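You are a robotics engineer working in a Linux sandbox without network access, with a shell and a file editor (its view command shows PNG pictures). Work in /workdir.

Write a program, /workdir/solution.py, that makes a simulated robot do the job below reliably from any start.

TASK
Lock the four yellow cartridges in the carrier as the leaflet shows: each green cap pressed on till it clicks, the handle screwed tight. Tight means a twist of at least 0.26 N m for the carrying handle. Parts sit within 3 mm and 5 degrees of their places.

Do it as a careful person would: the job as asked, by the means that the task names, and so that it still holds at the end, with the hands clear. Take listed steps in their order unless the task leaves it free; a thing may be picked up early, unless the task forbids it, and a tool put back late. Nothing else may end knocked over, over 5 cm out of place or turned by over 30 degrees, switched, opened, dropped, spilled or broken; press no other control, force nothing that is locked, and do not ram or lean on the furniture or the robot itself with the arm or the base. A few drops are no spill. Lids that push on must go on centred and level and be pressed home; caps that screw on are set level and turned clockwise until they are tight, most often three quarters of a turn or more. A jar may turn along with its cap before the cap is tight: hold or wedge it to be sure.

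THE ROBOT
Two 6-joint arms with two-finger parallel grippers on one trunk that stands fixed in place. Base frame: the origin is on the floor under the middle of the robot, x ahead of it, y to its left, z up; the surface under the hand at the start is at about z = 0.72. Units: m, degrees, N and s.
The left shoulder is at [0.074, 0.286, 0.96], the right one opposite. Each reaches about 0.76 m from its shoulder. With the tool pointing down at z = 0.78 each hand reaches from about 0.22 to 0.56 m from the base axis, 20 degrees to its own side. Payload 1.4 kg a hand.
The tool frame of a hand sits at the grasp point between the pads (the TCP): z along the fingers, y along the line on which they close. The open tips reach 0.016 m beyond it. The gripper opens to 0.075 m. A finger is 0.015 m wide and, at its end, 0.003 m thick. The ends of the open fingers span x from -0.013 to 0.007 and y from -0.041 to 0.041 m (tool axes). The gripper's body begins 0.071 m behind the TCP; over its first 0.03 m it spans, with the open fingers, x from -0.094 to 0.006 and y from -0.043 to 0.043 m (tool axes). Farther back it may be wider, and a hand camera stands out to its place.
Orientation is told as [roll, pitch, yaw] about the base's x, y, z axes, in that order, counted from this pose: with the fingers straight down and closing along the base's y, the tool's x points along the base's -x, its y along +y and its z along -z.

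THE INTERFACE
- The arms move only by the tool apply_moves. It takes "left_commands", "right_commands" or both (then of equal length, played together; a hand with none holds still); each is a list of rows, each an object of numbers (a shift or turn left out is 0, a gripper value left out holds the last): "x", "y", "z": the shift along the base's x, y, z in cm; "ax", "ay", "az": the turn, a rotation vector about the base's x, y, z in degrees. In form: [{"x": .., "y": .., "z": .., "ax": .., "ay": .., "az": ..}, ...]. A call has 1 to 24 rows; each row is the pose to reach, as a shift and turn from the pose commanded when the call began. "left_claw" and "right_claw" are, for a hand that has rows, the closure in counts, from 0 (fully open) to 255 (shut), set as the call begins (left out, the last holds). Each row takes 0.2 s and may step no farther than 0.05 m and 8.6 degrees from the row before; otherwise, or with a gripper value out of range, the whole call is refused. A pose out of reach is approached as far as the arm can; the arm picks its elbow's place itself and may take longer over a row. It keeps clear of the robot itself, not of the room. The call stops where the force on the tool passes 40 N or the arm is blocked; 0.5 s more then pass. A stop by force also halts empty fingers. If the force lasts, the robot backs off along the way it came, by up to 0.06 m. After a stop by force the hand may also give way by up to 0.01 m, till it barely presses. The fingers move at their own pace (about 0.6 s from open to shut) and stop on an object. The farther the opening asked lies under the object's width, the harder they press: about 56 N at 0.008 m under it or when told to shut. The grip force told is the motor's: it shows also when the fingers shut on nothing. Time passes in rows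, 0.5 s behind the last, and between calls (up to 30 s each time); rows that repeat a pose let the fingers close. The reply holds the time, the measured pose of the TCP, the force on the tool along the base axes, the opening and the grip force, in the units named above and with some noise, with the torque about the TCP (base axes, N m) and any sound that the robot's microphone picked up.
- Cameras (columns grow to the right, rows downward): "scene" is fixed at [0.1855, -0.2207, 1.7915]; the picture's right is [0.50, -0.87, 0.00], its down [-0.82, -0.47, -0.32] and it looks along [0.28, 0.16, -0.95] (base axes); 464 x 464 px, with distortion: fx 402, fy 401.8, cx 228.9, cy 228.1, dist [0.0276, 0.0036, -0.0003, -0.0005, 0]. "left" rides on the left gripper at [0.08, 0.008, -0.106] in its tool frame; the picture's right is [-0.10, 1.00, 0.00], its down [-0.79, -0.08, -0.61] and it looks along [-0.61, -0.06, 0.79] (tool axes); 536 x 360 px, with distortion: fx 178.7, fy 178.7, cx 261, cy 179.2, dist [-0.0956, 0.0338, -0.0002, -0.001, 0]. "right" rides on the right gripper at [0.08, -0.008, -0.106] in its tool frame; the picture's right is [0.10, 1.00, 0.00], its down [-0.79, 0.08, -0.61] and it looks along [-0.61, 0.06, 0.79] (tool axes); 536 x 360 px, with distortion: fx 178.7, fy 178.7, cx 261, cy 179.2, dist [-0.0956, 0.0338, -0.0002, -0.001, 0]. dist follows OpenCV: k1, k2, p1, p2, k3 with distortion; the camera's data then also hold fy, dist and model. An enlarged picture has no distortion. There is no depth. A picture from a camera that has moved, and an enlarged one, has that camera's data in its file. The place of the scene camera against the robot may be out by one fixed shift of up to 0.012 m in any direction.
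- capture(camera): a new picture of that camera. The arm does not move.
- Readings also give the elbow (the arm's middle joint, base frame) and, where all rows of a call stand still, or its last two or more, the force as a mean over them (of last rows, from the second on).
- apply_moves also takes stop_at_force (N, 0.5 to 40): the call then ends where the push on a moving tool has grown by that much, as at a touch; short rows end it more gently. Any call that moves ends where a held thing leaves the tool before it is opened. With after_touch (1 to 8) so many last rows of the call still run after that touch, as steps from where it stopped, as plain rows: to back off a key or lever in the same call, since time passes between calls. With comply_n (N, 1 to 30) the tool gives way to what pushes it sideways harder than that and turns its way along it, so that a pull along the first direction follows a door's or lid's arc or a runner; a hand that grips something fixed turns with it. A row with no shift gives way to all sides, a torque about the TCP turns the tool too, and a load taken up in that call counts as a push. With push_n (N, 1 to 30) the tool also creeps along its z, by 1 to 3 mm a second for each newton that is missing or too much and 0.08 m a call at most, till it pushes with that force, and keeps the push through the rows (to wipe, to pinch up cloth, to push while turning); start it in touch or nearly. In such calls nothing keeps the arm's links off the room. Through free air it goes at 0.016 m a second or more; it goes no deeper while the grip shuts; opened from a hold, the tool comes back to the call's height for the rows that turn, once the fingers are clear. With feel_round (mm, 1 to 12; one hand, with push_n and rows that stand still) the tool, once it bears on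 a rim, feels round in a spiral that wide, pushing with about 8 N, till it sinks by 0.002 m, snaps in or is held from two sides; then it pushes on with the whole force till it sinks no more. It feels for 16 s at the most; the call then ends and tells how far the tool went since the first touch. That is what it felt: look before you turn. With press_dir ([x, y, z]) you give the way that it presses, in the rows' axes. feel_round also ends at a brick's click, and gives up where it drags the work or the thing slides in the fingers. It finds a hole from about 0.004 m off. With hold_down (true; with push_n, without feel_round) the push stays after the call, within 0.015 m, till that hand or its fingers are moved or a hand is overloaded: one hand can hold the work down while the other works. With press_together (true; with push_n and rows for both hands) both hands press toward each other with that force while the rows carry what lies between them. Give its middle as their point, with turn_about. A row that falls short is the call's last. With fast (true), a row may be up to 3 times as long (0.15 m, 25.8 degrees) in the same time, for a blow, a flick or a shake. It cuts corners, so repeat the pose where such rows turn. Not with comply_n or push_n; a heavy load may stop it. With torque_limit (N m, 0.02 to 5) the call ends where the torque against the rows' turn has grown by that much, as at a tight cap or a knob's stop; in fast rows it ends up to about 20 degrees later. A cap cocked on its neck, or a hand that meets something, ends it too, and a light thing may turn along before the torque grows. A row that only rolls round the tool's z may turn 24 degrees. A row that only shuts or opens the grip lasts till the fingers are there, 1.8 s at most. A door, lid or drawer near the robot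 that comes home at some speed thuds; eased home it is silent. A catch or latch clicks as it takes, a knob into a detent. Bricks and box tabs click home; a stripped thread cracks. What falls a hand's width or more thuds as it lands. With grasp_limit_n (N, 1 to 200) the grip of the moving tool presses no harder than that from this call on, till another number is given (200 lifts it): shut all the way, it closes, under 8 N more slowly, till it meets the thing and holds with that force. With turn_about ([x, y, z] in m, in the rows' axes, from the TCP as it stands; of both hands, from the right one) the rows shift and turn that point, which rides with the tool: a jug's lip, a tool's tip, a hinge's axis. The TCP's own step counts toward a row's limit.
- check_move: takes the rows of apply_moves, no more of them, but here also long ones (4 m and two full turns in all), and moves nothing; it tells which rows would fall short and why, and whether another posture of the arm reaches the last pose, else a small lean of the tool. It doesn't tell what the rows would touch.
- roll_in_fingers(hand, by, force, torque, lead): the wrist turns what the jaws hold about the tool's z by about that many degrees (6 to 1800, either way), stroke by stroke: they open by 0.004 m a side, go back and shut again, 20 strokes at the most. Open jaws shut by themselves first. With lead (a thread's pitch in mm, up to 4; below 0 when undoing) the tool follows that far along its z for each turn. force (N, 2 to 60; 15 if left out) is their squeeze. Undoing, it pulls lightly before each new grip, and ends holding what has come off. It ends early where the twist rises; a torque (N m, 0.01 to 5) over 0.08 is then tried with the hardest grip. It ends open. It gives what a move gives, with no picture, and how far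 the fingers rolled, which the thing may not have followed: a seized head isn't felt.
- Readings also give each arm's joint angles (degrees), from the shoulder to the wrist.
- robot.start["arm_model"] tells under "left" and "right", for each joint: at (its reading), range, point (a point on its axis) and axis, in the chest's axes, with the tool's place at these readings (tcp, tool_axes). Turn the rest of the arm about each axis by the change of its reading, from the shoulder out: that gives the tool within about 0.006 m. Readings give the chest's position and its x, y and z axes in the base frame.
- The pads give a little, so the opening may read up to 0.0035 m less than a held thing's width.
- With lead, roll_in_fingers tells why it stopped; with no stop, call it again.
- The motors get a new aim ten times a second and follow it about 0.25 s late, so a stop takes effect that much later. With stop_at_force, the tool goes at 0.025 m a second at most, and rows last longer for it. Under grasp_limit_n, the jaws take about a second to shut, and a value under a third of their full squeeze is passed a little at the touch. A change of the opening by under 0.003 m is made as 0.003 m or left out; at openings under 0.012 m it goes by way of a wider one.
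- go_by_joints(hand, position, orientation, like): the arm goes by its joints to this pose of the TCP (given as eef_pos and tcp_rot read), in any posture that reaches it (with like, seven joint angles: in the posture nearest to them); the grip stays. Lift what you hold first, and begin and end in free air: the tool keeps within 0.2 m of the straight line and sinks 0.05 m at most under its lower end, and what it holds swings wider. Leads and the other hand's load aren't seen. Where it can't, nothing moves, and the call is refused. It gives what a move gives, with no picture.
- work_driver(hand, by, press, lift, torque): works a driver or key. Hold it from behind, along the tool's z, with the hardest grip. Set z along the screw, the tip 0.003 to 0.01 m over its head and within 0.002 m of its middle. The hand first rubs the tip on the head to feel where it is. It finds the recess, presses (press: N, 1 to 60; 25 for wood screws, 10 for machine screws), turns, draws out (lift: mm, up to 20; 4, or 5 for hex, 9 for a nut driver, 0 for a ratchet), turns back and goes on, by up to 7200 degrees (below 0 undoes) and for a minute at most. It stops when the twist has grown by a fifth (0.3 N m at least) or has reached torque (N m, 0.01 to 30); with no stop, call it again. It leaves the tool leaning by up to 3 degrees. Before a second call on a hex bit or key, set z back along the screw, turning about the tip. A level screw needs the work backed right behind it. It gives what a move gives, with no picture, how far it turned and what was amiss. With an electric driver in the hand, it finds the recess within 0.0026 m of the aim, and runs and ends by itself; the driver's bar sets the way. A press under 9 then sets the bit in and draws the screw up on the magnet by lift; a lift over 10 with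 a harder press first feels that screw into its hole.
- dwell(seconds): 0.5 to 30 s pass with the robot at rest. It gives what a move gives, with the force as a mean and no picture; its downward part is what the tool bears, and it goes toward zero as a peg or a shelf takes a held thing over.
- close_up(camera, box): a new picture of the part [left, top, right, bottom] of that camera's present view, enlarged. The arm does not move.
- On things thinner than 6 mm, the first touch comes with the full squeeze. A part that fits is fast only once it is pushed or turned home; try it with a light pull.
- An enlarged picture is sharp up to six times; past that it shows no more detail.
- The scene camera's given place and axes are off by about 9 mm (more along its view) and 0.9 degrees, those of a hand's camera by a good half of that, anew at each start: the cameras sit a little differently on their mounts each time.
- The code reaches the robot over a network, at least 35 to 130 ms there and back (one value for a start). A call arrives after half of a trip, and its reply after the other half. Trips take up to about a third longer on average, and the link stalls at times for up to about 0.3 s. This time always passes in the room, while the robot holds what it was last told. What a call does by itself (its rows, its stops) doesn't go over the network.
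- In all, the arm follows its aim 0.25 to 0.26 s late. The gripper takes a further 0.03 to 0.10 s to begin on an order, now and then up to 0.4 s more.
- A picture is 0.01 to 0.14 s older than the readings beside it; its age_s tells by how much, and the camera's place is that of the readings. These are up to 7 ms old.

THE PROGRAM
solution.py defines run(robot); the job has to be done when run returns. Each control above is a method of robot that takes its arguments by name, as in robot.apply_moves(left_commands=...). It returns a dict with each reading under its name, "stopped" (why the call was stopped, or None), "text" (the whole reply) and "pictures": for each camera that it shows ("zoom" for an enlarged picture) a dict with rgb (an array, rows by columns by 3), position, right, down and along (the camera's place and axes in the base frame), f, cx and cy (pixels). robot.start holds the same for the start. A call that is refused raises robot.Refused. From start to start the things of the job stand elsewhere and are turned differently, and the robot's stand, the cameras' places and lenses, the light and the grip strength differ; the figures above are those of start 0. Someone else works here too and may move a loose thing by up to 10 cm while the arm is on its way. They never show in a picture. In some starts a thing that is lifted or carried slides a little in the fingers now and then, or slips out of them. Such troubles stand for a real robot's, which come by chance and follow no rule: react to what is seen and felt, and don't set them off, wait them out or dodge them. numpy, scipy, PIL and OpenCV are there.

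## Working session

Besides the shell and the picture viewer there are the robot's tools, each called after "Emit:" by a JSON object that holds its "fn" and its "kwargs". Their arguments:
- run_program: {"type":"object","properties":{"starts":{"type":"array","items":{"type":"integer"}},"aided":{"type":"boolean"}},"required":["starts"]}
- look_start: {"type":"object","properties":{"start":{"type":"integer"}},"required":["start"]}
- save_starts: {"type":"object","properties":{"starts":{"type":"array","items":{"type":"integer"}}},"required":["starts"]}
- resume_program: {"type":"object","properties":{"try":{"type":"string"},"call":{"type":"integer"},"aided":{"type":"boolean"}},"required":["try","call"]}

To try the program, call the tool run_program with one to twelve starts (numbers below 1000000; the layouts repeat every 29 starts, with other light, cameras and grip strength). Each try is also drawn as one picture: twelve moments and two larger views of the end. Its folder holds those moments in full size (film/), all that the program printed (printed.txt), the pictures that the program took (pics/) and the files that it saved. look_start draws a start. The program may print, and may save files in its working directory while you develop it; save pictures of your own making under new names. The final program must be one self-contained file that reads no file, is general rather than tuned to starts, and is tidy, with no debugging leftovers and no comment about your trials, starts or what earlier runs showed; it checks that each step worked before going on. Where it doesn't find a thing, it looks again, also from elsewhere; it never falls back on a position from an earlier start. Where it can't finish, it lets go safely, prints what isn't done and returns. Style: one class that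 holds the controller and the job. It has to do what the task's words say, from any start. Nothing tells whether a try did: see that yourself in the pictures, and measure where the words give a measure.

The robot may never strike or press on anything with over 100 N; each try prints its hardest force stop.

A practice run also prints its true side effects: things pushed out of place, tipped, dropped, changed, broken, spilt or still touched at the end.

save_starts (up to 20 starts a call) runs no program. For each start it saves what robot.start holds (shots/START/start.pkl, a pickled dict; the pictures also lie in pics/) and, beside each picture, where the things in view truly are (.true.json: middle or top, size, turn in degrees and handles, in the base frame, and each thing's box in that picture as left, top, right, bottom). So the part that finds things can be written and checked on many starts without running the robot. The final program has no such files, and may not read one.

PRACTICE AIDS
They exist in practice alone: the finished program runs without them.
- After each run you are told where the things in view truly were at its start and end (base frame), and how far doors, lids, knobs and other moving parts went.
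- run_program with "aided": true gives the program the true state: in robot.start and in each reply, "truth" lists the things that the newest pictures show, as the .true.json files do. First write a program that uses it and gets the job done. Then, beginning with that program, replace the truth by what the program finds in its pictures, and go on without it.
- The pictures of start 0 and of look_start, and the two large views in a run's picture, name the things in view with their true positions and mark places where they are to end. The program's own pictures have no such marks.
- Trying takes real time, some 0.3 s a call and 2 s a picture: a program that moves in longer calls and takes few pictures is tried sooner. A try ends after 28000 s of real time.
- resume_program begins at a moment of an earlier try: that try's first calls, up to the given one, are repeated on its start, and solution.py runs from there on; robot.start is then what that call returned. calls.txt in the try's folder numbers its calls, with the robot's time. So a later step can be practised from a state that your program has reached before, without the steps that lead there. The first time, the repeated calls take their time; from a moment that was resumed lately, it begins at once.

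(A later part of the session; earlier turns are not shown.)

```bash
cd /workdir/my; cat src/10_head* src/20_parts* src/30_vision*
```

```text
"""Lock four gas cartridges in their carrier: cartridges, yoke plate, stem caps, carrying handle.

The hand cameras match the outlines of the parts. One Kalman filter takes these matches and
keeps both the poses of the parts and the errors of the arms, so that all moves are planned in
true poses. Lengths are in metres and angles in radians; tables of dimensions are in millimetres.
"""
from functools import lru_cache
from itertools import islice, product
from types import SimpleNamespace as Record

import cv2
import numpy as np
from numpy.linalg import inv, norm
from scipy.spatial import ConvexHull
from scipy.spatial.distance import cdist
from scipy.spatial.transform import Rotation

MM = 1e-3
DEG = np.pi / 180
X, Y, Z = range(3)
EYE = np.eye(4)
UP = np.array([0.0, 0.0, 1.0])


# ---------------------------------------------------------------- poses

def frame(place, axes=np.eye(3)):
    """Pose matrix; this and the other pose helpers also take stacks."""
    place = np.asarray(place, float)
    pose = np.zeros(np.broadcast_shapes(place.shape[:-1], axes.shape[:-2]) + (4, 4))
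    pose[..., :3, :3], pose[..., :3, 3], pose[..., 3, 3] = axes, place, 1
    return pose


def shift(x=0.0, y=0.0, z=0.0):
    return frame(np.stack(np.broadcast_arrays(x, y, z), -1))


def turn(axis, angle):
    pose = np.zeros(np.shape(angle) + (4, 4)) + EYE
    a, b = (axis + 1) % 3, (axis + 2) % 3
    pose[..., a, a] = pose[..., b, b] = np.cos(angle)
    pose[..., b, a], pose[..., a, b] = np.sin(angle), -np.sin(angle)
    return pose


def twist(step):
    """Pose for a step given as rotation vector and shift."""
    return frame(step[..., 3:], Rotation.from_rotvec(step[..., :3]).as_matrix())


def untwist(pose):
    return np.concatenate([Rotation.from_matrix(pose[..., :3, :3]).as_rotvec(), pose[..., :3, 3]], -1)


def adjoint(pose):
    """Matrix that rewrites a small step of this frame as a step of its parent frame."""
    axes = pose[:3, :3]
    return np.block([[axes, 0 * axes], [np.cross(pose[:3, 3], axes.T).T, axes]])


def apply(pose, points):
    return points @ np.swapaxes(pose[..., :3, :3], -1, -2) + pose[..., None, :3, 3]


def between(start, end, shares):
    """Poses on the straight way from start to end."""
    return start @ twist(np.multiply.outer(shares, untwist(inv(start) @ end)))


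def lean(pose):
    """Angle between the z axis of a pose and the vertical."""
    return np.arccos(np.clip(pose[..., 2, 2], -1, 1))


def lies(pose):
    return abs(pose[2, 2]) < 0.7


def heading(pose):
    return np.arctan2(pose[..., 1, 0], pose[..., 0, 0])


def pointing(yaw, tilt):
    """Tool axes with the fingers tilted from straight down toward the heading yaw."""
    return turn(Z, yaw) @ turn(Y, np.pi - tilt)


def bearing(tool):
    """The heading toward which the fingers are tilted."""
    return np.arctan2(-tool[0, 1], tool[1, 1])


def ramp(value, low, high):
    return np.clip((value - low) / (high - low), 0, 1)


# ---------------------------------------------------------------- the arms

SIDES = {"left": 1, "right": -1}
JOINTS = [((0, 0, 0), Z), ((0.02, 0, 0), Y), ((0, 0, 0.264), Y),
          ((0.245, 0, 0.06), Y), ((0.074, 0, 0), Z), ((0, 0, 0), X)]
FLANGE = shift(0.1663, 0, -0.044) @ turn(Y, 90 * DEG)
JOINT_LOW = np.array([-110, -70, -54, -84, -82, -113]) * DEG
JOINT_HIGH = np.array([110, 112, 80, 84, 82, 113]) * DEG
JOINT_LEVERS = np.array([0.45, 0.45, 0.4, 0.25, 0.2, 0.12])
LINK_MASSES = [(1, (0, 0, 0.13), 1.47), (2, (0.12, 0, 0.054), 0.98), (3, (0.05, 0, 0), 0.47),
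               (4, (0, 0, 0), 0.4), (6, (-0.044, 0, -0.09), 0.6)]
JOINT_STIFFNESS = np.array([80, 80, 80, 10, 10, 10])
MOST_LAG = 1.2 * DEG  # what friction can hold a joint back by; more means that the hand is touching something
FULL_OPENING = 75 * MM
PARKED = np.array([0, -20, 10, 75, 0, 0]) * DEG
OUTLOOKS = np.array([[-35, 15, -5, 70, 30, 30], [-55, 0, 20, 60, 40, 105], [-5, 20, -15, 75, 15, 90],
                     [-35, 20, -10, 60, -45, 10], [-25, 35, -30, 75, -40, -100]]) * DEG  # for the left arm

# What is unknown about an arm: joint offsets, joint softness (per N m), the seats of the
# shoulder and of the camera, and a small wander of the tool that fades as the arm moves.
OFFSETS, SOFTNESS, SHOULDER, MOUNT, WANDER = (slice(i, i + 6) for i in range(0, 30, 6))
ERROR_MEAN = np.r_[np.zeros(6), np.array([0, 0.04, 0.07, 0.25, 0.7, 0.7]) * DEG, np.zeros(18)]
ERROR_SPREAD = np.r_[np.array([0.3, 1, 1, 2.5, 2.5, 2.5, 0.01, 0.03, 0.04, 0.2, 0.4, 0.4]) * DEG,
                     np.repeat([0.3 * DEG, 7 * MM, 0.45 * DEG, 4 * MM, 0.15 * DEG, 0.6 * MM], 3)]


def link_poses(joints):
    """Poses of the six links and the tool in the shoulder's frame."""
    pose, poses = EYE, []
    for i, (offset, axis) in enumerate(JOINTS):
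        pose = pose @ frame(offset) @ turn(axis, joints[..., i])
        poses.append(pose)
    return np.stack(poses + [pose @ FLANGE], -3)


def joints_for(tool):
    """Joint angles that put the tool at a pose in the shoulder's frame; a straight elbow if too far."""
    wrist = tool @ inv(FLANGE)
    swing = np.arctan2(wrist[..., 1, 3], wrist[..., 0, 3])
    wrist = turn(Z, -swing) @ wrist
    pitch = np.arctan2(-wrist[..., 2, 0], wrist[..., 0, 0])
    out = wrist[..., 0, 3] - 0.02 - 0.074 * np.cos(pitch)
    up = wrist[..., 2, 3] + 0.074 * np.sin(pitch)
    upper, fore, span = 0.264, np.hypot(0.245, 0.06), np.hypot(out, up)
    rise = np.arctan2(out, up) - np.arccos(np.clip((upper ** 2 + span ** 2 - fore ** 2) / (2 * upper * span), -1, 1))
    dip = np.arctan2(upper * np.cos(rise) - up, out - upper * np.sin(rise)) + np.arctan2(0.06, 0.245)
    return np.stack([swing, rise, dip - rise, pitch - dip, np.arcsin(np.clip(wrist[..., 1, 0], -1, 1)),
                     np.arctan2(-wrist[..., 1, 2], wrist[..., 1, 1])], -1)


def joint_room(joints):
    """Angle by which the joints keep within their ranges."""
    return np.minimum(joints - JOINT_LOW, JOINT_HIGH - joints).min(-1)


def weight_torques(joints, masses):
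    """Torques on the joints from masses, each given as link, place on the link and mass."""
    links = link_poses(joints)
    axes = np.stack([links[..., i, :3, axis] for i, (_, axis) in enumerate(JOINTS)], -2)
    torques = 0
    for link, place, mass in masses:
        lever = apply(links[..., link, :, :], np.array([place])) - links[..., :6, :3, 3]
        moment = lever[..., 0] * axes[..., 1] - lever[..., 1] * axes[..., 0]
        torques = torques + 9.81 * mass * moment * (np.arange(6) <= link)
    return torques


@lru_cache(maxsize=64)
def arm_lumps(side, opening):
    """The convex lumps of an arm, from the shoulder out: each a link and balls (x, y, z, radius) that cover it."""
    finger = []
    for z in (14.5, 10, 5, 0, -6, -13, -21, -30, -40, -52):
        radius = np.interp(z, [-55, -15, 16], [11, 3, 1.5])
        back = np.interp(z - radius, [-60, -40, 16], [-94, -50, -6])
        across = np.linspace(back + radius, 6 - radius, 2 if z > 2 else 3 if z > -25 else 4)
        finger += [(x, opening / MM / 2 + radius, z, radius) for x in across]
    lumps = [(1, [(0, 0, z, 45) for z in (135, 178, 221, 264)]),
             (2, [(x, 0, 60, 38) for x in (20, 75, 130, 185, 245)]),
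             (3, [(35, 0, 30, 38), (74, 0, 60, 36), (74, 0, 15, 36)]),
             (6, [(89, 8 * side, -118, 21)] + [(x, 4 * side, -120, 9) for x in (0, 20, 40, 60)]),
             (6, [(-44, 0, z, 31) for z in (-100, -130, -160)]),
             (6, [(x, y, -75, 13) for x in (-84, -64, -44, -24, -4) for y in (-30, -10, 10, 30)]),
             (6, finger), (6, np.multiply(finger, [1, -1, 1, 1]))]
    return [(link, np.array(balls, float) * MM) for link, balls in lumps]


def wrap(balls, pose=EYE):
    """Convex hull of balls: its corners and its planes."""
    ways = np.array(list(product((-1, 1), repeat=3))) * 0.75
    hull = ConvexHull(apply(pose, (balls[:, None, :3] + (balls[:, None, 3:] + MM) * ways).reshape(-1, 3)))
    return hull.points[hull.vertices], hull.equations


# ---------------------------------------------------------------- the parts

OTHER, BLUE, GREEN, YELLOW, BLACK, STEEL = range(6)
TABLE_TOP, BOARD_TOP = 0.72, 0.735
BOARD_MIDDLE, BOARD_HALF = np.array([-0.02, 0]), np.array([0.165, 0.44])  # seen from the carrier
POCKETS = np.array([[40, -40], [40, 40], [-40, -40], [-40, 40]]) * MM


def lathe(profile, paint, at=EYE, smooth=()):
    """Solid of revolution from (radius, height) corners; the smooth corners show no edge."""
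    profile = np.array(profile, float) * MM
    return Record(profile=profile, paint=np.broadcast_to(paint, len(profile) - 1), at=at, smooth=smooth)


def plate(half, corner, thickness, hole=0):
    """Square plate with round corners and perhaps a hole over each pocket."""
    return Record(profile=None, half=half * MM, corner=corner * MM, top=thickness * MM, hole=hole * MM, at=EYE)


def block(half_x, half_y, low, high, corner=0, at=EYE):
    """Obstacle: a box whose upright edges are rounded."""
    return Record(half=np.array([half_x, half_y, (high - low) / 2]) * MM, corner=corner * MM,
                  at=at @ shift(z=(low + high) / 2 * MM))


def drum(radius, low, high, at=EYE):
    return block(radius, radius, low, high, radius, at)


def block_distance(box, points):
    """Signed distance from a block of points given in its own frame."""
    over = np.abs(points) - box.half
    x, y, z = over[..., 0] + box.corner, over[..., 1] + box.corner, over[..., 2]
    side = np.hypot(np.maximum(x, 0), np.maximum(y, 0)) + np.minimum(np.maximum(x, y), 0) - box.corner
    return np.hypot(np.maximum(side, 0), np.maximum(z, 0)) + np.minimum(np.maximum(side, z), 0)


def block_skin(box):
    """Points spread over the surface of a block."""
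    grid = np.array(list(product(*(np.linspace(-1, 1, max(2, int(2 * half / 0.02) + 2)) for half in box.half))))
    points = grid[np.abs(grid).max(1) == 1] * box.half
    core = np.clip(points[:, :2], box.corner - box.half[:2], box.half[:2] - box.corner)
    out = points[:, :2] - core
    points[:, :2] = core + out * np.minimum(1, box.corner / (norm(out, axis=1, keepdims=True) + 1e-9))
    return apply(box.at, points)


def part(name, colour, middle, mass, solids, blocks, rests):
    """A kind of part; rests are its stable poses over a point of a flat top, the usual one first."""
    return Record(name=name, colour=colour, middle=np.array([0, 0, middle * MM]), mass=mass, solids=solids,
                  blocks=blocks, rests=rests, skin=np.vstack([block_skin(box) for box in blocks]))


def lying(height, tilt, middle):
    return shift(z=height * MM) @ turn(X, tilt * DEG) @ shift(z=-middle * MM)


BAR = shift(z=40.5 * MM) @ turn(Y, 90 * DEG)
CARRIER = part(
    "carrier", BLUE, 20, 0.5,
    [plate(82.3, 30, 7.4), lathe([(9, 7.4), (9, 180), (3.8, 180), (3.8, 216), (0, 216)], STEEL)]
    + [lathe([(38.6, 7.4), (38.6, 28.8), (35.5, 28.8), (33.9, 26.3), (33.9, 7.4)], BLUE, shift(*at), smooth=(2,))
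       for at in POCKETS],
    [block(81, 81, 0, 30, 35), drum(9, 0, 180), drum(4.5, 180, 216)], [EYE])
CARTRIDGE = part(
    "cartridge", YELLOW, 81, 0.39,
    [lathe([(0, 0), (33, 0), (33, 3), (32.55, 3), (32.55, 158.6), (33.2, 158.6), (33.2, 163), (29, 165), (24, 173),
            (16, 178), (19.5, 180), (16.5, 182), (5.5, 182), (5.5, 184), (2, 184), (2, 191), (0, 191)],
           [STEEL] * 3 + [YELLOW] + [STEEL] * 12)],
    [drum(33, 0, 166), drum(21, 166, 182), drum(4, 182, 191)], [EYE, lying(33, 90, 85)])
VALVE = np.vstack([(turn(Z, np.arange(24) * 15 * DEG)[:, :3, 0] * radius + height * UP) * MM
                   for radius, height in ((22, 174.5), (19, 181), (15, 182), (11, 182), (7, 182), (3, 184))])
YOKE = part(
    "yoke plate", BLUE, 6, 0.12,
    [plate(75, 14, 4, 24.4), lathe([(14.9, 4), (14.9, 26), (4.5, 26), (4.5, 0)], BLUE)],
    [block(75, 75, 0, 4, 13), drum(15, 4, 26)], [shift(z=10 * MM)])
CAP = part(
    "cap", GREEN, 8.4, 0.005,
    [lathe([(0, 0), (12.5, 0), (12.5, 1), (11.1, 16.75), (0, 16.75)], GREEN, smooth=(2,))],
    [drum(12.4, 0, 17)], [EYE, lying(17, 180, 0), lying(11.8, 95, 8)])
MOUTH = turn(Z, np.arange(24) * 15 * DEG)[:, :3, 0] * np.r_[3:8, 9:13:0.5][:, None, None] * MM  # inside, then the rim
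HANDLE = part(
    "handle", BLACK, 25, 0.04,
    [lathe([(0, 0), (15.75, 0), (15.75, 14.4), (10.85, 14.4), (10.85, 36), (0, 36)], BLACK),
     lathe([(0, -28.85), (7.2, -28.85), (8.8, -27.2), (8.8, 27.2), (7.2, 28.85), (0, 28.85)], BLACK, BAR)],
    [drum(16, 0, 14), drum(11, 14, 40), drum(8.5, -29, 29, BAR)], [lying(12.6, 103, 25), EYE])


ASIDES = np.array([radius * turn(Z, angle * DEG)[:2, 0] for radius, angles in
                   ((0, [0]), (1, [180, 60, 300, 120, 240, 0]), (1.8, [150, 210, 90, 270, 30, 330])) for angle in angles])
YAWS = turn(Z, np.arange(36) * 10 * DEG)


def grasp_at(height, tilt, slide):
    """Pose of a tool that closes along a part's x axis, at a height, with that spot a slide beyond the TCP."""
    return shift(z=height * MM) @ turn(Z, 90 * DEG) @ pointing(0, tilt * DEG) @ shift(z=-slide * MM)


def opening_for(width):
    return min(width + 22 * MM, FULL_OPENING)


def holds(kind, approach, period, choices):
    """Give a part its grasps, each a width, a height, a tilt, a slide and a cost. It looks alike every period of YAWS."""
    kind.approach, kind.period = approach * MM, period
    kind.yaws = np.arange(len(YAWS)) % (period if kind is HANDLE else 1) == 0
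    kept = []
    for width, *place, cost in choices:
        grasp = grasp_at(*place)
        balls = np.vstack([balls for _, balls in arm_lumps(1, opening_for(width * MM))[3:]])
        balls[:, 1] -= np.where(balls[:, 2] > -0.06, np.sign(balls[:, 1]), 0) * (opening_for(width * MM) - width * MM) / 2
        gaps = np.min([block_distance(box, apply(inv(box.at) @ grasp, balls[:, :3])) for box in kind.blocks], 0)
        if (gaps - balls[:, 3] > np.where(balls[:, 2] > -0.06, -1, 7) * MM).all():
            kept.append((grasp, width * MM, cost))
    kind.grasps, kind.widths, kind.costs = map(np.array, zip(*kept))


holds(CARTRIDGE, 85, 1, [(65, height, tilt, 0, abs(height - 142) / 60 + min(abs(tilt - 25) / 70, 1) ** 2)
                         for height in (148, 138, 120, 100, 85, 65, 45, 30) for tilt in range(-150, 151, 10)
                         if height > 110 and -50 <= tilt <= 100 or 70 < height < 110 or height < 70 and tilt > 110])
holds(YOKE, 55, 9, [(30, 17, tilt, slide, (tilt / 60) ** 2 + slide / 20) for slide in (5, 8) for tilt in range(-20, 51, 5)])
holds(CAP, 55, 1, [(23, 13, tilt, 11, (tilt / 40) ** 2) for tilt in range(-70, 71, 5)]
      + [(23, 9, tilt, 12, 2) for tilt in range(-175, 181, 5) if abs(tilt) > 35]
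      + [(23, 3, tilt, 12, 3) for tilt in np.arange(-142.5, -129, 1.5)])
holds(HANDLE, 60, 18, [(width, height, tilt, slide, (tilt / 90) ** 2 + slide / 10)
                       for width, height, slide in ((58, 40.5, 7), (58, 40.5, 12), (58, 40.5, 14), (32, 7, 10))
                       for tilt in range(-170, 171, 10)])



def seats(kind, places, height, hover, entry, entered, play, pecks, rounds, cant=0):
< truncated lines 322-339 >
... # table and board
                block(8, 87, 0, 12, at=shift(-0.019, -0.335)), block(8, 87, 0, 12, at=shift(0.119, -0.335)),  # rails
                block(600, 50, 0, 2000, at=shift(y=-0.545)),  # wall
                block(100, 270, -20, 290, at=shift(0.185, -0.22) @ turn(Y, 20 * DEG) @ shift(0.1))]  # leaflet, amply
PLATFORM = np.zeros((0, 3)), np.array([[1, 0, 0, -0.165], [0, 0, 1, -0.86], [0, 0, -1, 0.83]])  # as a hull
LEAFLET = (CARTRIDGE, YOKE, CAP, HANDLE)
SMALL = (CAP, HANDLE)  # their outlines tell little unless they are seen from close by
MOST_SETBACKS = 14
THREAD_PITCH, THREAD_LENGTH = 1.25 * MM, 5 * MM
SNUG_TORQUE, TIGHT_TORQUE = 0.35, 0.6  # N m; well over the 0.26 asked for, as the joints' friction blurs them

# ---------------------------------------------------------------- pictures

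def likeness(rgb):
    """How much each white-balanced pixel looks like each paint, from 0 to 1."""
    red, green, blue = np.moveaxis(rgb, -1, 0)
    total = red + green + blue + 12
    warm, leafy = (red - blue) / total, (green - (red + blue) / 2) / total
    is_blue = ramp(-warm - leafy, 0.05, 0.2)
    is_green = ramp(leafy - 0.5 * warm, 0.04, 0.2)
    is_yellow = ramp(warm + 3 * leafy, 0.31, 0.5) * ramp(warm, 0.1, 0.25)
    is_washed_out = ramp(leafy - 0.15 * warm, 0.01, 0.03) * ramp(warm, 0.07, 0.14) * ramp(total, 480, 560)
    is_grey = ramp(np.abs(warm) + np.abs(leafy), 0.125, 0.065)
    is_black = np.maximum(is_grey * ramp(total, 350, 250), ramp(total, 85, 55))
    return np.stack([0 * total, is_blue, is_green, np.maximum(is_yellow, is_washed_out), is_black, is_grey], -1)


def project(view, points):
    """Pixels of points given in the camera's frame; far outside the picture if the lens can't see them."""
    depth = np.maximum(points[..., 2], 1e-4)
    x, y = points[..., 0] / depth, points[..., 1] / depth
    r2 = np.minimum(x * x + y * y, 9)
    k1, k2, p1, p2, k3 = view.distortion
    gain = 1 + r2 * (k1 + r2 * (k2 + r2 * k3))
    x, y = x * gain + 2 * p1 * x * y + p2 * (r2 + 2 * x * x), y * gain + p1 * (r2 + 2 * y * y) + 2 * p2 * x * y
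    return np.clip(np.stack([x, y], -1) * view.focal + view.centre, -9000, 9000)


def sample(image, pixels, border=cv2.BORDER_REPLICATE):
    return cv2.remap(image, pixels.astype(np.float32), None, cv2.INTER_LINEAR, borderMode=border)


def ray_hits(solid, eye, rays):
    """Multiple of each ray at which it first meets a solid (all in the solid's frame), and the paint there."""
    with np.errstate(all="ignore"):
        if solid.profile is None:
            depth = (np.array([0, solid.top]) - eye[2]) / rays[:, 2:]
            spot = np.abs(eye[:2] + depth[..., None] * rays[:, None, :2])
            inside = norm(np.maximum(spot - solid.half + solid.corner, 0), axis=2) < solid.corner
            inside &= (norm(spot - POCKETS[1], axis=2) >= solid.hole) & (depth > 0)
            return np.where(inside, depth, np.inf).min(1), np.full(len(rays), BLUE)
        (r0, z0), (r1, z1) = solid.profile[:-1].T, solid.profile[1:].T
        flat = z0 == z1
        slope = np.where(flat, 0, (r1 - r0) / (z1 - z0))
        rise, radius = rays[:, 2:], r0 + slope * (eye[2] - z0)
        square, mixed = (rays[:, :2] ** 2).sum(1, keepdims=True), rays[:, :2] @ eye[:2, None]
        a, b = square - (slope * rise) ** 2, mixed - radius * slope * rise
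        root = np.sqrt(b * b - a * (eye[:2] @ eye[:2] - radius ** 2))
        depth = np.full(a.shape, np.inf)
        for hit in ((-b - root) / a, (-b + root) / a):
            z = eye[2] + hit * rise
            depth = np.where(((z - z0) * (z - z1) <= 0) & (hit > 0) & (hit < depth), hit, depth)
        hit = (z0 - eye[2]) / rise
        r = np.sqrt(eye[:2] @ eye[:2] + 2 * hit * mixed + hit * hit * square)
        depth = np.where(flat, np.where(((r - r0) * (r - r1) <= 0) & (hit > 0), hit, np.inf), depth)
        return depth.min(1), solid.paint[depth.argmin(1)]


def cast(scene, rays):
    """First hits of rays from the origin in a scene of (pose, part) pairs: depths and paints."""
    depth, paint = np.full(len(rays), np.inf), np.full(len(rays), OTHER)
    ways = rays / norm(rays, axis=1, keepdims=True)
    for pose, kind in scene:
        middle = apply(pose, kind.skin.mean(0))[0]
        size = norm(kind.skin - kind.skin.mean(0), axis=1).max() + 5 * MM
        near = np.flatnonzero(middle @ middle - (ways @ middle) ** 2 < size ** 2)
        for solid in kind.solids if len(near) else ():
            back = inv(pose @ solid.at)
            hit, colour = ray_hits(solid, back[:3, 3], rays[near] @ back[:3, :3].T)
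            paint[near] = np.where(hit < depth[near], colour, paint[near])
            depth[near] = np.minimum(hit, depth[near])
    return depth, paint


def ring(radius, step):
    count = int(np.clip(2 * np.pi * radius / step, 16, 120))
    return turn(Z, (np.arange(count) + 0.5) * 2 * np.pi / count)[:, :3, 0]


def edge_rows(points, along, outward, paint):
    return np.column_stack([*np.broadcast_arrays(points, along, outward), np.broadcast_to(paint, len(points))])


def plate_edges(solid, eye, step):
    """Edges of a plate as seen from eye, in rows of point, direction, outward direction and paint."""
    straight = solid.half - solid.corner
    round_ = ring(solid.corner, step)
    points, normals = [round_ * solid.corner + np.sign(round_) * straight], [round_]
    line = np.linspace(-straight, straight, int(2 * straight / step) + 2)[:, None]
    for out in turn(Z, np.arange(4) * 90 * DEG)[:, :3, 0]:
        points.append(out * solid.half + line * np.cross(UP, out))
        normals.append(out + 0 * line)
    for pocket in POCKETS if solid.hole else ():
        points.append(ring(solid.hole, step) * solid.hole + [*pocket, 0])
        normals.append(-ring(solid.hole, step))
    points, normals = np.vstack(points), np.vstack(normals)
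    upper = (((eye - points) * normals).sum(1) > 0) != (eye[2] > solid.top)
    points[:, 2] = upper * solid.top
    return edge_rows(points, np.cross(UP, normals), normals + np.outer(2 * upper - 1, UP), BLUE)


def lathe_edges(solid, eye, step):
    """Edges of a solid of revolution as seen from eye, in the same rows."""
    corners, paint, rows = solid.profile, solid.paint, []
    slopes = np.diff(corners, axis=0) / norm(np.diff(corners, axis=0), axis=1, keepdims=True)
    normals = slopes[:, ::-1] * [1, -1]

    def swept(out, pair):
        return out * pair[..., :1] + UP * pair[..., 1:]

    for i in range(1, len(slopes)):
        out = ring(corners[i, 0], step)
        points, along = swept(out, corners[i]), np.cross(UP, out)
        before, after = swept(out, normals[i - 1]), swept(out, normals[i])
        see_before, see_after = (((eye - points) * normal).sum(1) > 0 for normal in (before, after))
        convex = normals[i - 1] @ slopes[i] < 0
        if convex:
            rim = edge_rows(points, along, before + after, np.where(see_before, paint[i - 1], paint[i]))
            rows.append(rim[see_before != see_after])
        if paint[i - 1] != paint[i]:
            k, way, seen = (i, -1, see_after) if paint[i - 1] == STEEL else (i - 1, 1, see_before)
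            border = edge_rows(points, along, way * swept(out, slopes[k]), paint[k])
            rows.append(border[see_before & see_after if convex else seen])
        elif convex and i not in solid.smooth and paint[i] != STEEL:
            rows.append(edge_rows(points, along, before, paint[i])[see_before & see_after])
    for i in np.flatnonzero(normals[:, 0] > 0.2):
        cosine = normals[i] @ (corners[i] - [0, eye[2]]) / (normals[i, 0] * norm(eye[:2]) + 1e-12)
        count = round(norm(corners[i + 1] - corners[i]) / step)
        line = corners[i] + np.outer(np.arange(count) + 0.5, corners[i + 1] - corners[i]) / max(count, 1)
        for way in (1, -1) if abs(cosine) < 1 else ():
            out = turn(Z, np.arctan2(eye[1], eye[0]) + way * np.arccos(cosine))[:3, 0]
            rows.append(edge_rows(swept(out, line), swept(out, slopes[i]), swept(out, normals[i]), paint[i]))
    return np.vstack(rows)


def visible_edges(view, pose, kind, scene, hulls):
    """Points on the edges that a part should show, with their pixels and outward normals.

    The part's pose, the scene and the hulls of the robot are given in the camera's frame.
    """
    step = 6 * max(norm(apply(pose, kind.middle)), 0.08) / view.focal[0]
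    rows = []
    for solid in kind.solids:
        edges = (plate_edges if solid.profile is None else lathe_edges)(solid, inv(pose @ solid.at)[:3, 3], step)
        edges[:, :9] = (edges[:, :9].reshape(-1, 3) @ solid.at[:3, :3].T).reshape(-1, 9)
        edges[:, :3] += solid.at[:3, 3]
        rows.append(edges)
    rows = np.vstack(rows)
    pixels = project(view, apply(pose, rows[:, :3]))
    rows = rows[((pixels > 4) & (pixels < np.array(view.image.shape[1::-1]) - 5)).all(1)]
    points, paint = apply(pose, rows[:, :3]), rows[:, 9].astype(int)
    pixels, distance = project(view, points), norm(points, axis=1)
    along, outward = (project(view, points + 1e-4 * rows[:, i:i + 3] @ pose[:3, :3].T) - pixels for i in (3, 6))
    normals = along[:, ::-1] * [1, -1] / (norm(along, axis=1, keepdims=True) + 1e-12)
    normals *= np.where((normals * outward).sum(1, keepdims=True) < 0, -1, 1)
    aside = np.c_[normals, 0 * distance] * points[:, 2:] / view.focal[0] * 1.5
    depth, met = (found.reshape(2, -1) for found in cast(scene, np.vstack([points + aside, points - aside])))
    keep = depth[0] * distance > distance - 5 * MM - 2 * norm(aside, axis=1)
    keep &= (depth[1] * distance > distance - 60 * MM) & (met[1] == paint)
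    keep &= (met[0] != paint) | (paint == BLUE) | (paint == GREEN)
    length = np.minimum(1, 1.5 * norm(along, axis=1) * distance / (1e-4 * view.focal[0]))
    keep &= np.diff(np.cumsum(length) // 1, prepend=0) > 0  # thin out edges that run away from the camera
    for _, planes in hulls:
        toward = (points + aside) @ planes[:, :3].T + 1e-12
        crossing = -planes[:, 3] / toward
        enter, leave = np.where(toward < 0, crossing, 0).max(1), np.where(toward > 0, crossing, np.inf).min(1)
        keep &= (enter > leave) | ((enter > 1) & (paint < BLACK))
    return Record(points=rows[keep, :3], pixels=pixels[keep], normals=normals[keep], paint=paint[keep],
                  inner=(met[0] == paint)[keep])


def seek_edges(view, edges, reach):
    """For each edge point, the offset along its normal of the best edge in the picture, and its strength."""
    steps = np.arange(-int(reach) - 4, int(reach) + 5)
    line = edges.pixels[:, None] + steps[:, None] * edges.normals[:, None]
    along = edges.normals[:, None, ::-1] * [1, -1]
    colours = sum(sample(view.image, line + aside * along) for aside in (-1.5, 0, 1.5)) / 3
    change = norm(colours[:, 4:-2] - colours[:, 2:-4], axis=2)
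    contrast = change / (colours[:, 3:-3].mean(2) + 20)
    like = np.take_along_axis(likeness(colours), edges.paint[:, None, None], 2)[..., 0]
    fits = np.where(edges.inner[:, None], like[:, :-6] * like[:, 6:], np.clip(like[:, :-6] - like[:, 6:], 0, 1))
    light = colours.sum(2) + 12
    dusky = ramp(np.ptp(colours, axis=2) / light, 0.2, 0.12) * ramp(light, 300, 200) * (edges.paint == BLACK)[:, None]
    fits = np.maximum(fits, dusky[:, :-6] * ramp(light[:, 6:] / light[:, :-6], 1.2, 1.7))
    glossy = ramp((colours[..., 0] - colours[..., 2]) / light, 0.03, 0.08) * (edges.paint == YELLOW)[:, None]
    fits = np.maximum(fits, 0.6 * glossy[:, :-6] * ramp(light[:, :-6] / light[:, 6:], 1.1, 1.4))
    fits = np.maximum(fits, 0.5 * ramp(contrast, 0.1, 0.3) * (edges.paint == STEEL)[:, None])  # it may mirror any colour
    peak = np.pad((change[:, 1:-1] >= change[:, 2:]) & (change[:, 1:-1] > change[:, :-2]), ((0, 0), (1, 1)))
    strength, steps = ramp(contrast, 0, 0.12) * fits * peak, steps[3:-3]
    score = strength * (0.3 + 0.7 * ramp(contrast, 0, 0.5)) * np.exp(-(steps / reach) ** 2)
    row, best = np.arange(len(score)), score.argmax(1).clip(1, len(steps) - 2)
    low, mid, high = (change[row, best + i] for i in (-1, 0, 1))
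    return steps[best] + np.clip(0.5 * (low - high) / (low - 2 * mid + high - 1e-6), -0.5, 0.5), strength[row, best]


def slide_edges(view, edges, colour, reach):
    """Shift in pixels that lays the whole outline best over a patch of its colour."""
    outer = ~edges.inner & (edges.paint == colour)
    pixels, normals = edges.pixels[outer], edges.normals[outer]
    if not len(pixels):
        return np.zeros(2)
    shifts = np.array(list(product(np.linspace(-reach, reach, 25), repeat=2)))
    like, band = np.ascontiguousarray(view.like[..., colour]), max(2, reach / 12)
    score = sum(way * sample(like, pixels - way * band * normals + shifts[:, None]).mean(1) for way in (1, -1))
    return shifts[(score - 0.05 * (shifts ** 2).sum(1) / reach ** 2).argmax()]


def edge_slopes(view, pose, edges):
    """Pixels by which the edge points move outward with a step of the part, and with its seeming swell."""
    points = apply(pose, edges.points)
    moved = project(view, points[:, None] + 1e-5 * pose[:3, :3].T) - project(view, points)[:, None]
    slope = (moved * edges.normals[:, None]).sum(2) / 1e-5
    swell = np.hypot(0.3, 0.2 * MM * norm(slope, axis=1)) * ~edges.inner
    return np.c_[np.cross(edges.points, slope), slope, swell]


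def edge_information(pose, slopes, offsets, weights):
    """What edge offsets tell of a part's pose, allowing for swell and for flaws of the model."""
    sight = inv(pose)[:3, 3]
    flaws = np.diag(np.repeat([0.15 * DEG, 0.2 * MM], 3) ** 2)
    flaws[3:, 3:] += np.outer(sight, sight) * 0.004 ** 2
    nuisance = np.c_[slopes[:, :6] @ np.linalg.cholesky(flaws), slopes[:, 6]]
    both = np.c_[nuisance, slopes[:, :6], offsets]
    gram = both.T @ (both * weights[:, None])
    gram = gram[7:, 7:] - gram[7:, :7] @ np.linalg.solve(gram[:7, :7] + np.eye(7), gram[:7, 7:])
    return gram[:6, :6], gram[:6, 6]


CELL = 3 * MM
TABLE_CELLS = np.stack(np.meshgrid(np.arange(0.13, 0.86, CELL), np.arange(-0.54, 0.62, CELL), indexing="ij"), -1)


def footprints(kind, rest):
    """Headings of a part at rest, each with a filter that answers to its patch on a map of the table."""
    reach = int(norm(apply(rest, kind.skin)[:, :2], axis=1).max() / CELL) + 6
    cells = np.stack(np.meshgrid(*[np.arange(-reach, reach + 1) * CELL] * 2, indexing="ij"), -1)
    rays = np.c_[cells.reshape(-1, 2), np.full(cells.size // 2, -9.0)]
    level = lean(rest) % np.pi < DEG
    span = 360 if not level else 1 if kind.solids[0].profile is not None else 90
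    for angle in (np.arange(0, span, 10) - 40) * DEG:
        paint = cast([(shift(z=-9.0) @ turn(Z, angle) @ rest, kind)], rays)[1].reshape(cells.shape[:2])
        inside = (paint != OTHER if level else paint == kind.colour).astype(np.uint8)
        around = cv2.dilate(inside, np.ones((9, 9))) - cv2.dilate(inside, np.ones((3, 3)))
        yield angle, (inside / inside.sum() - 0.7 * around / around.sum()).astype(np.float32)
```

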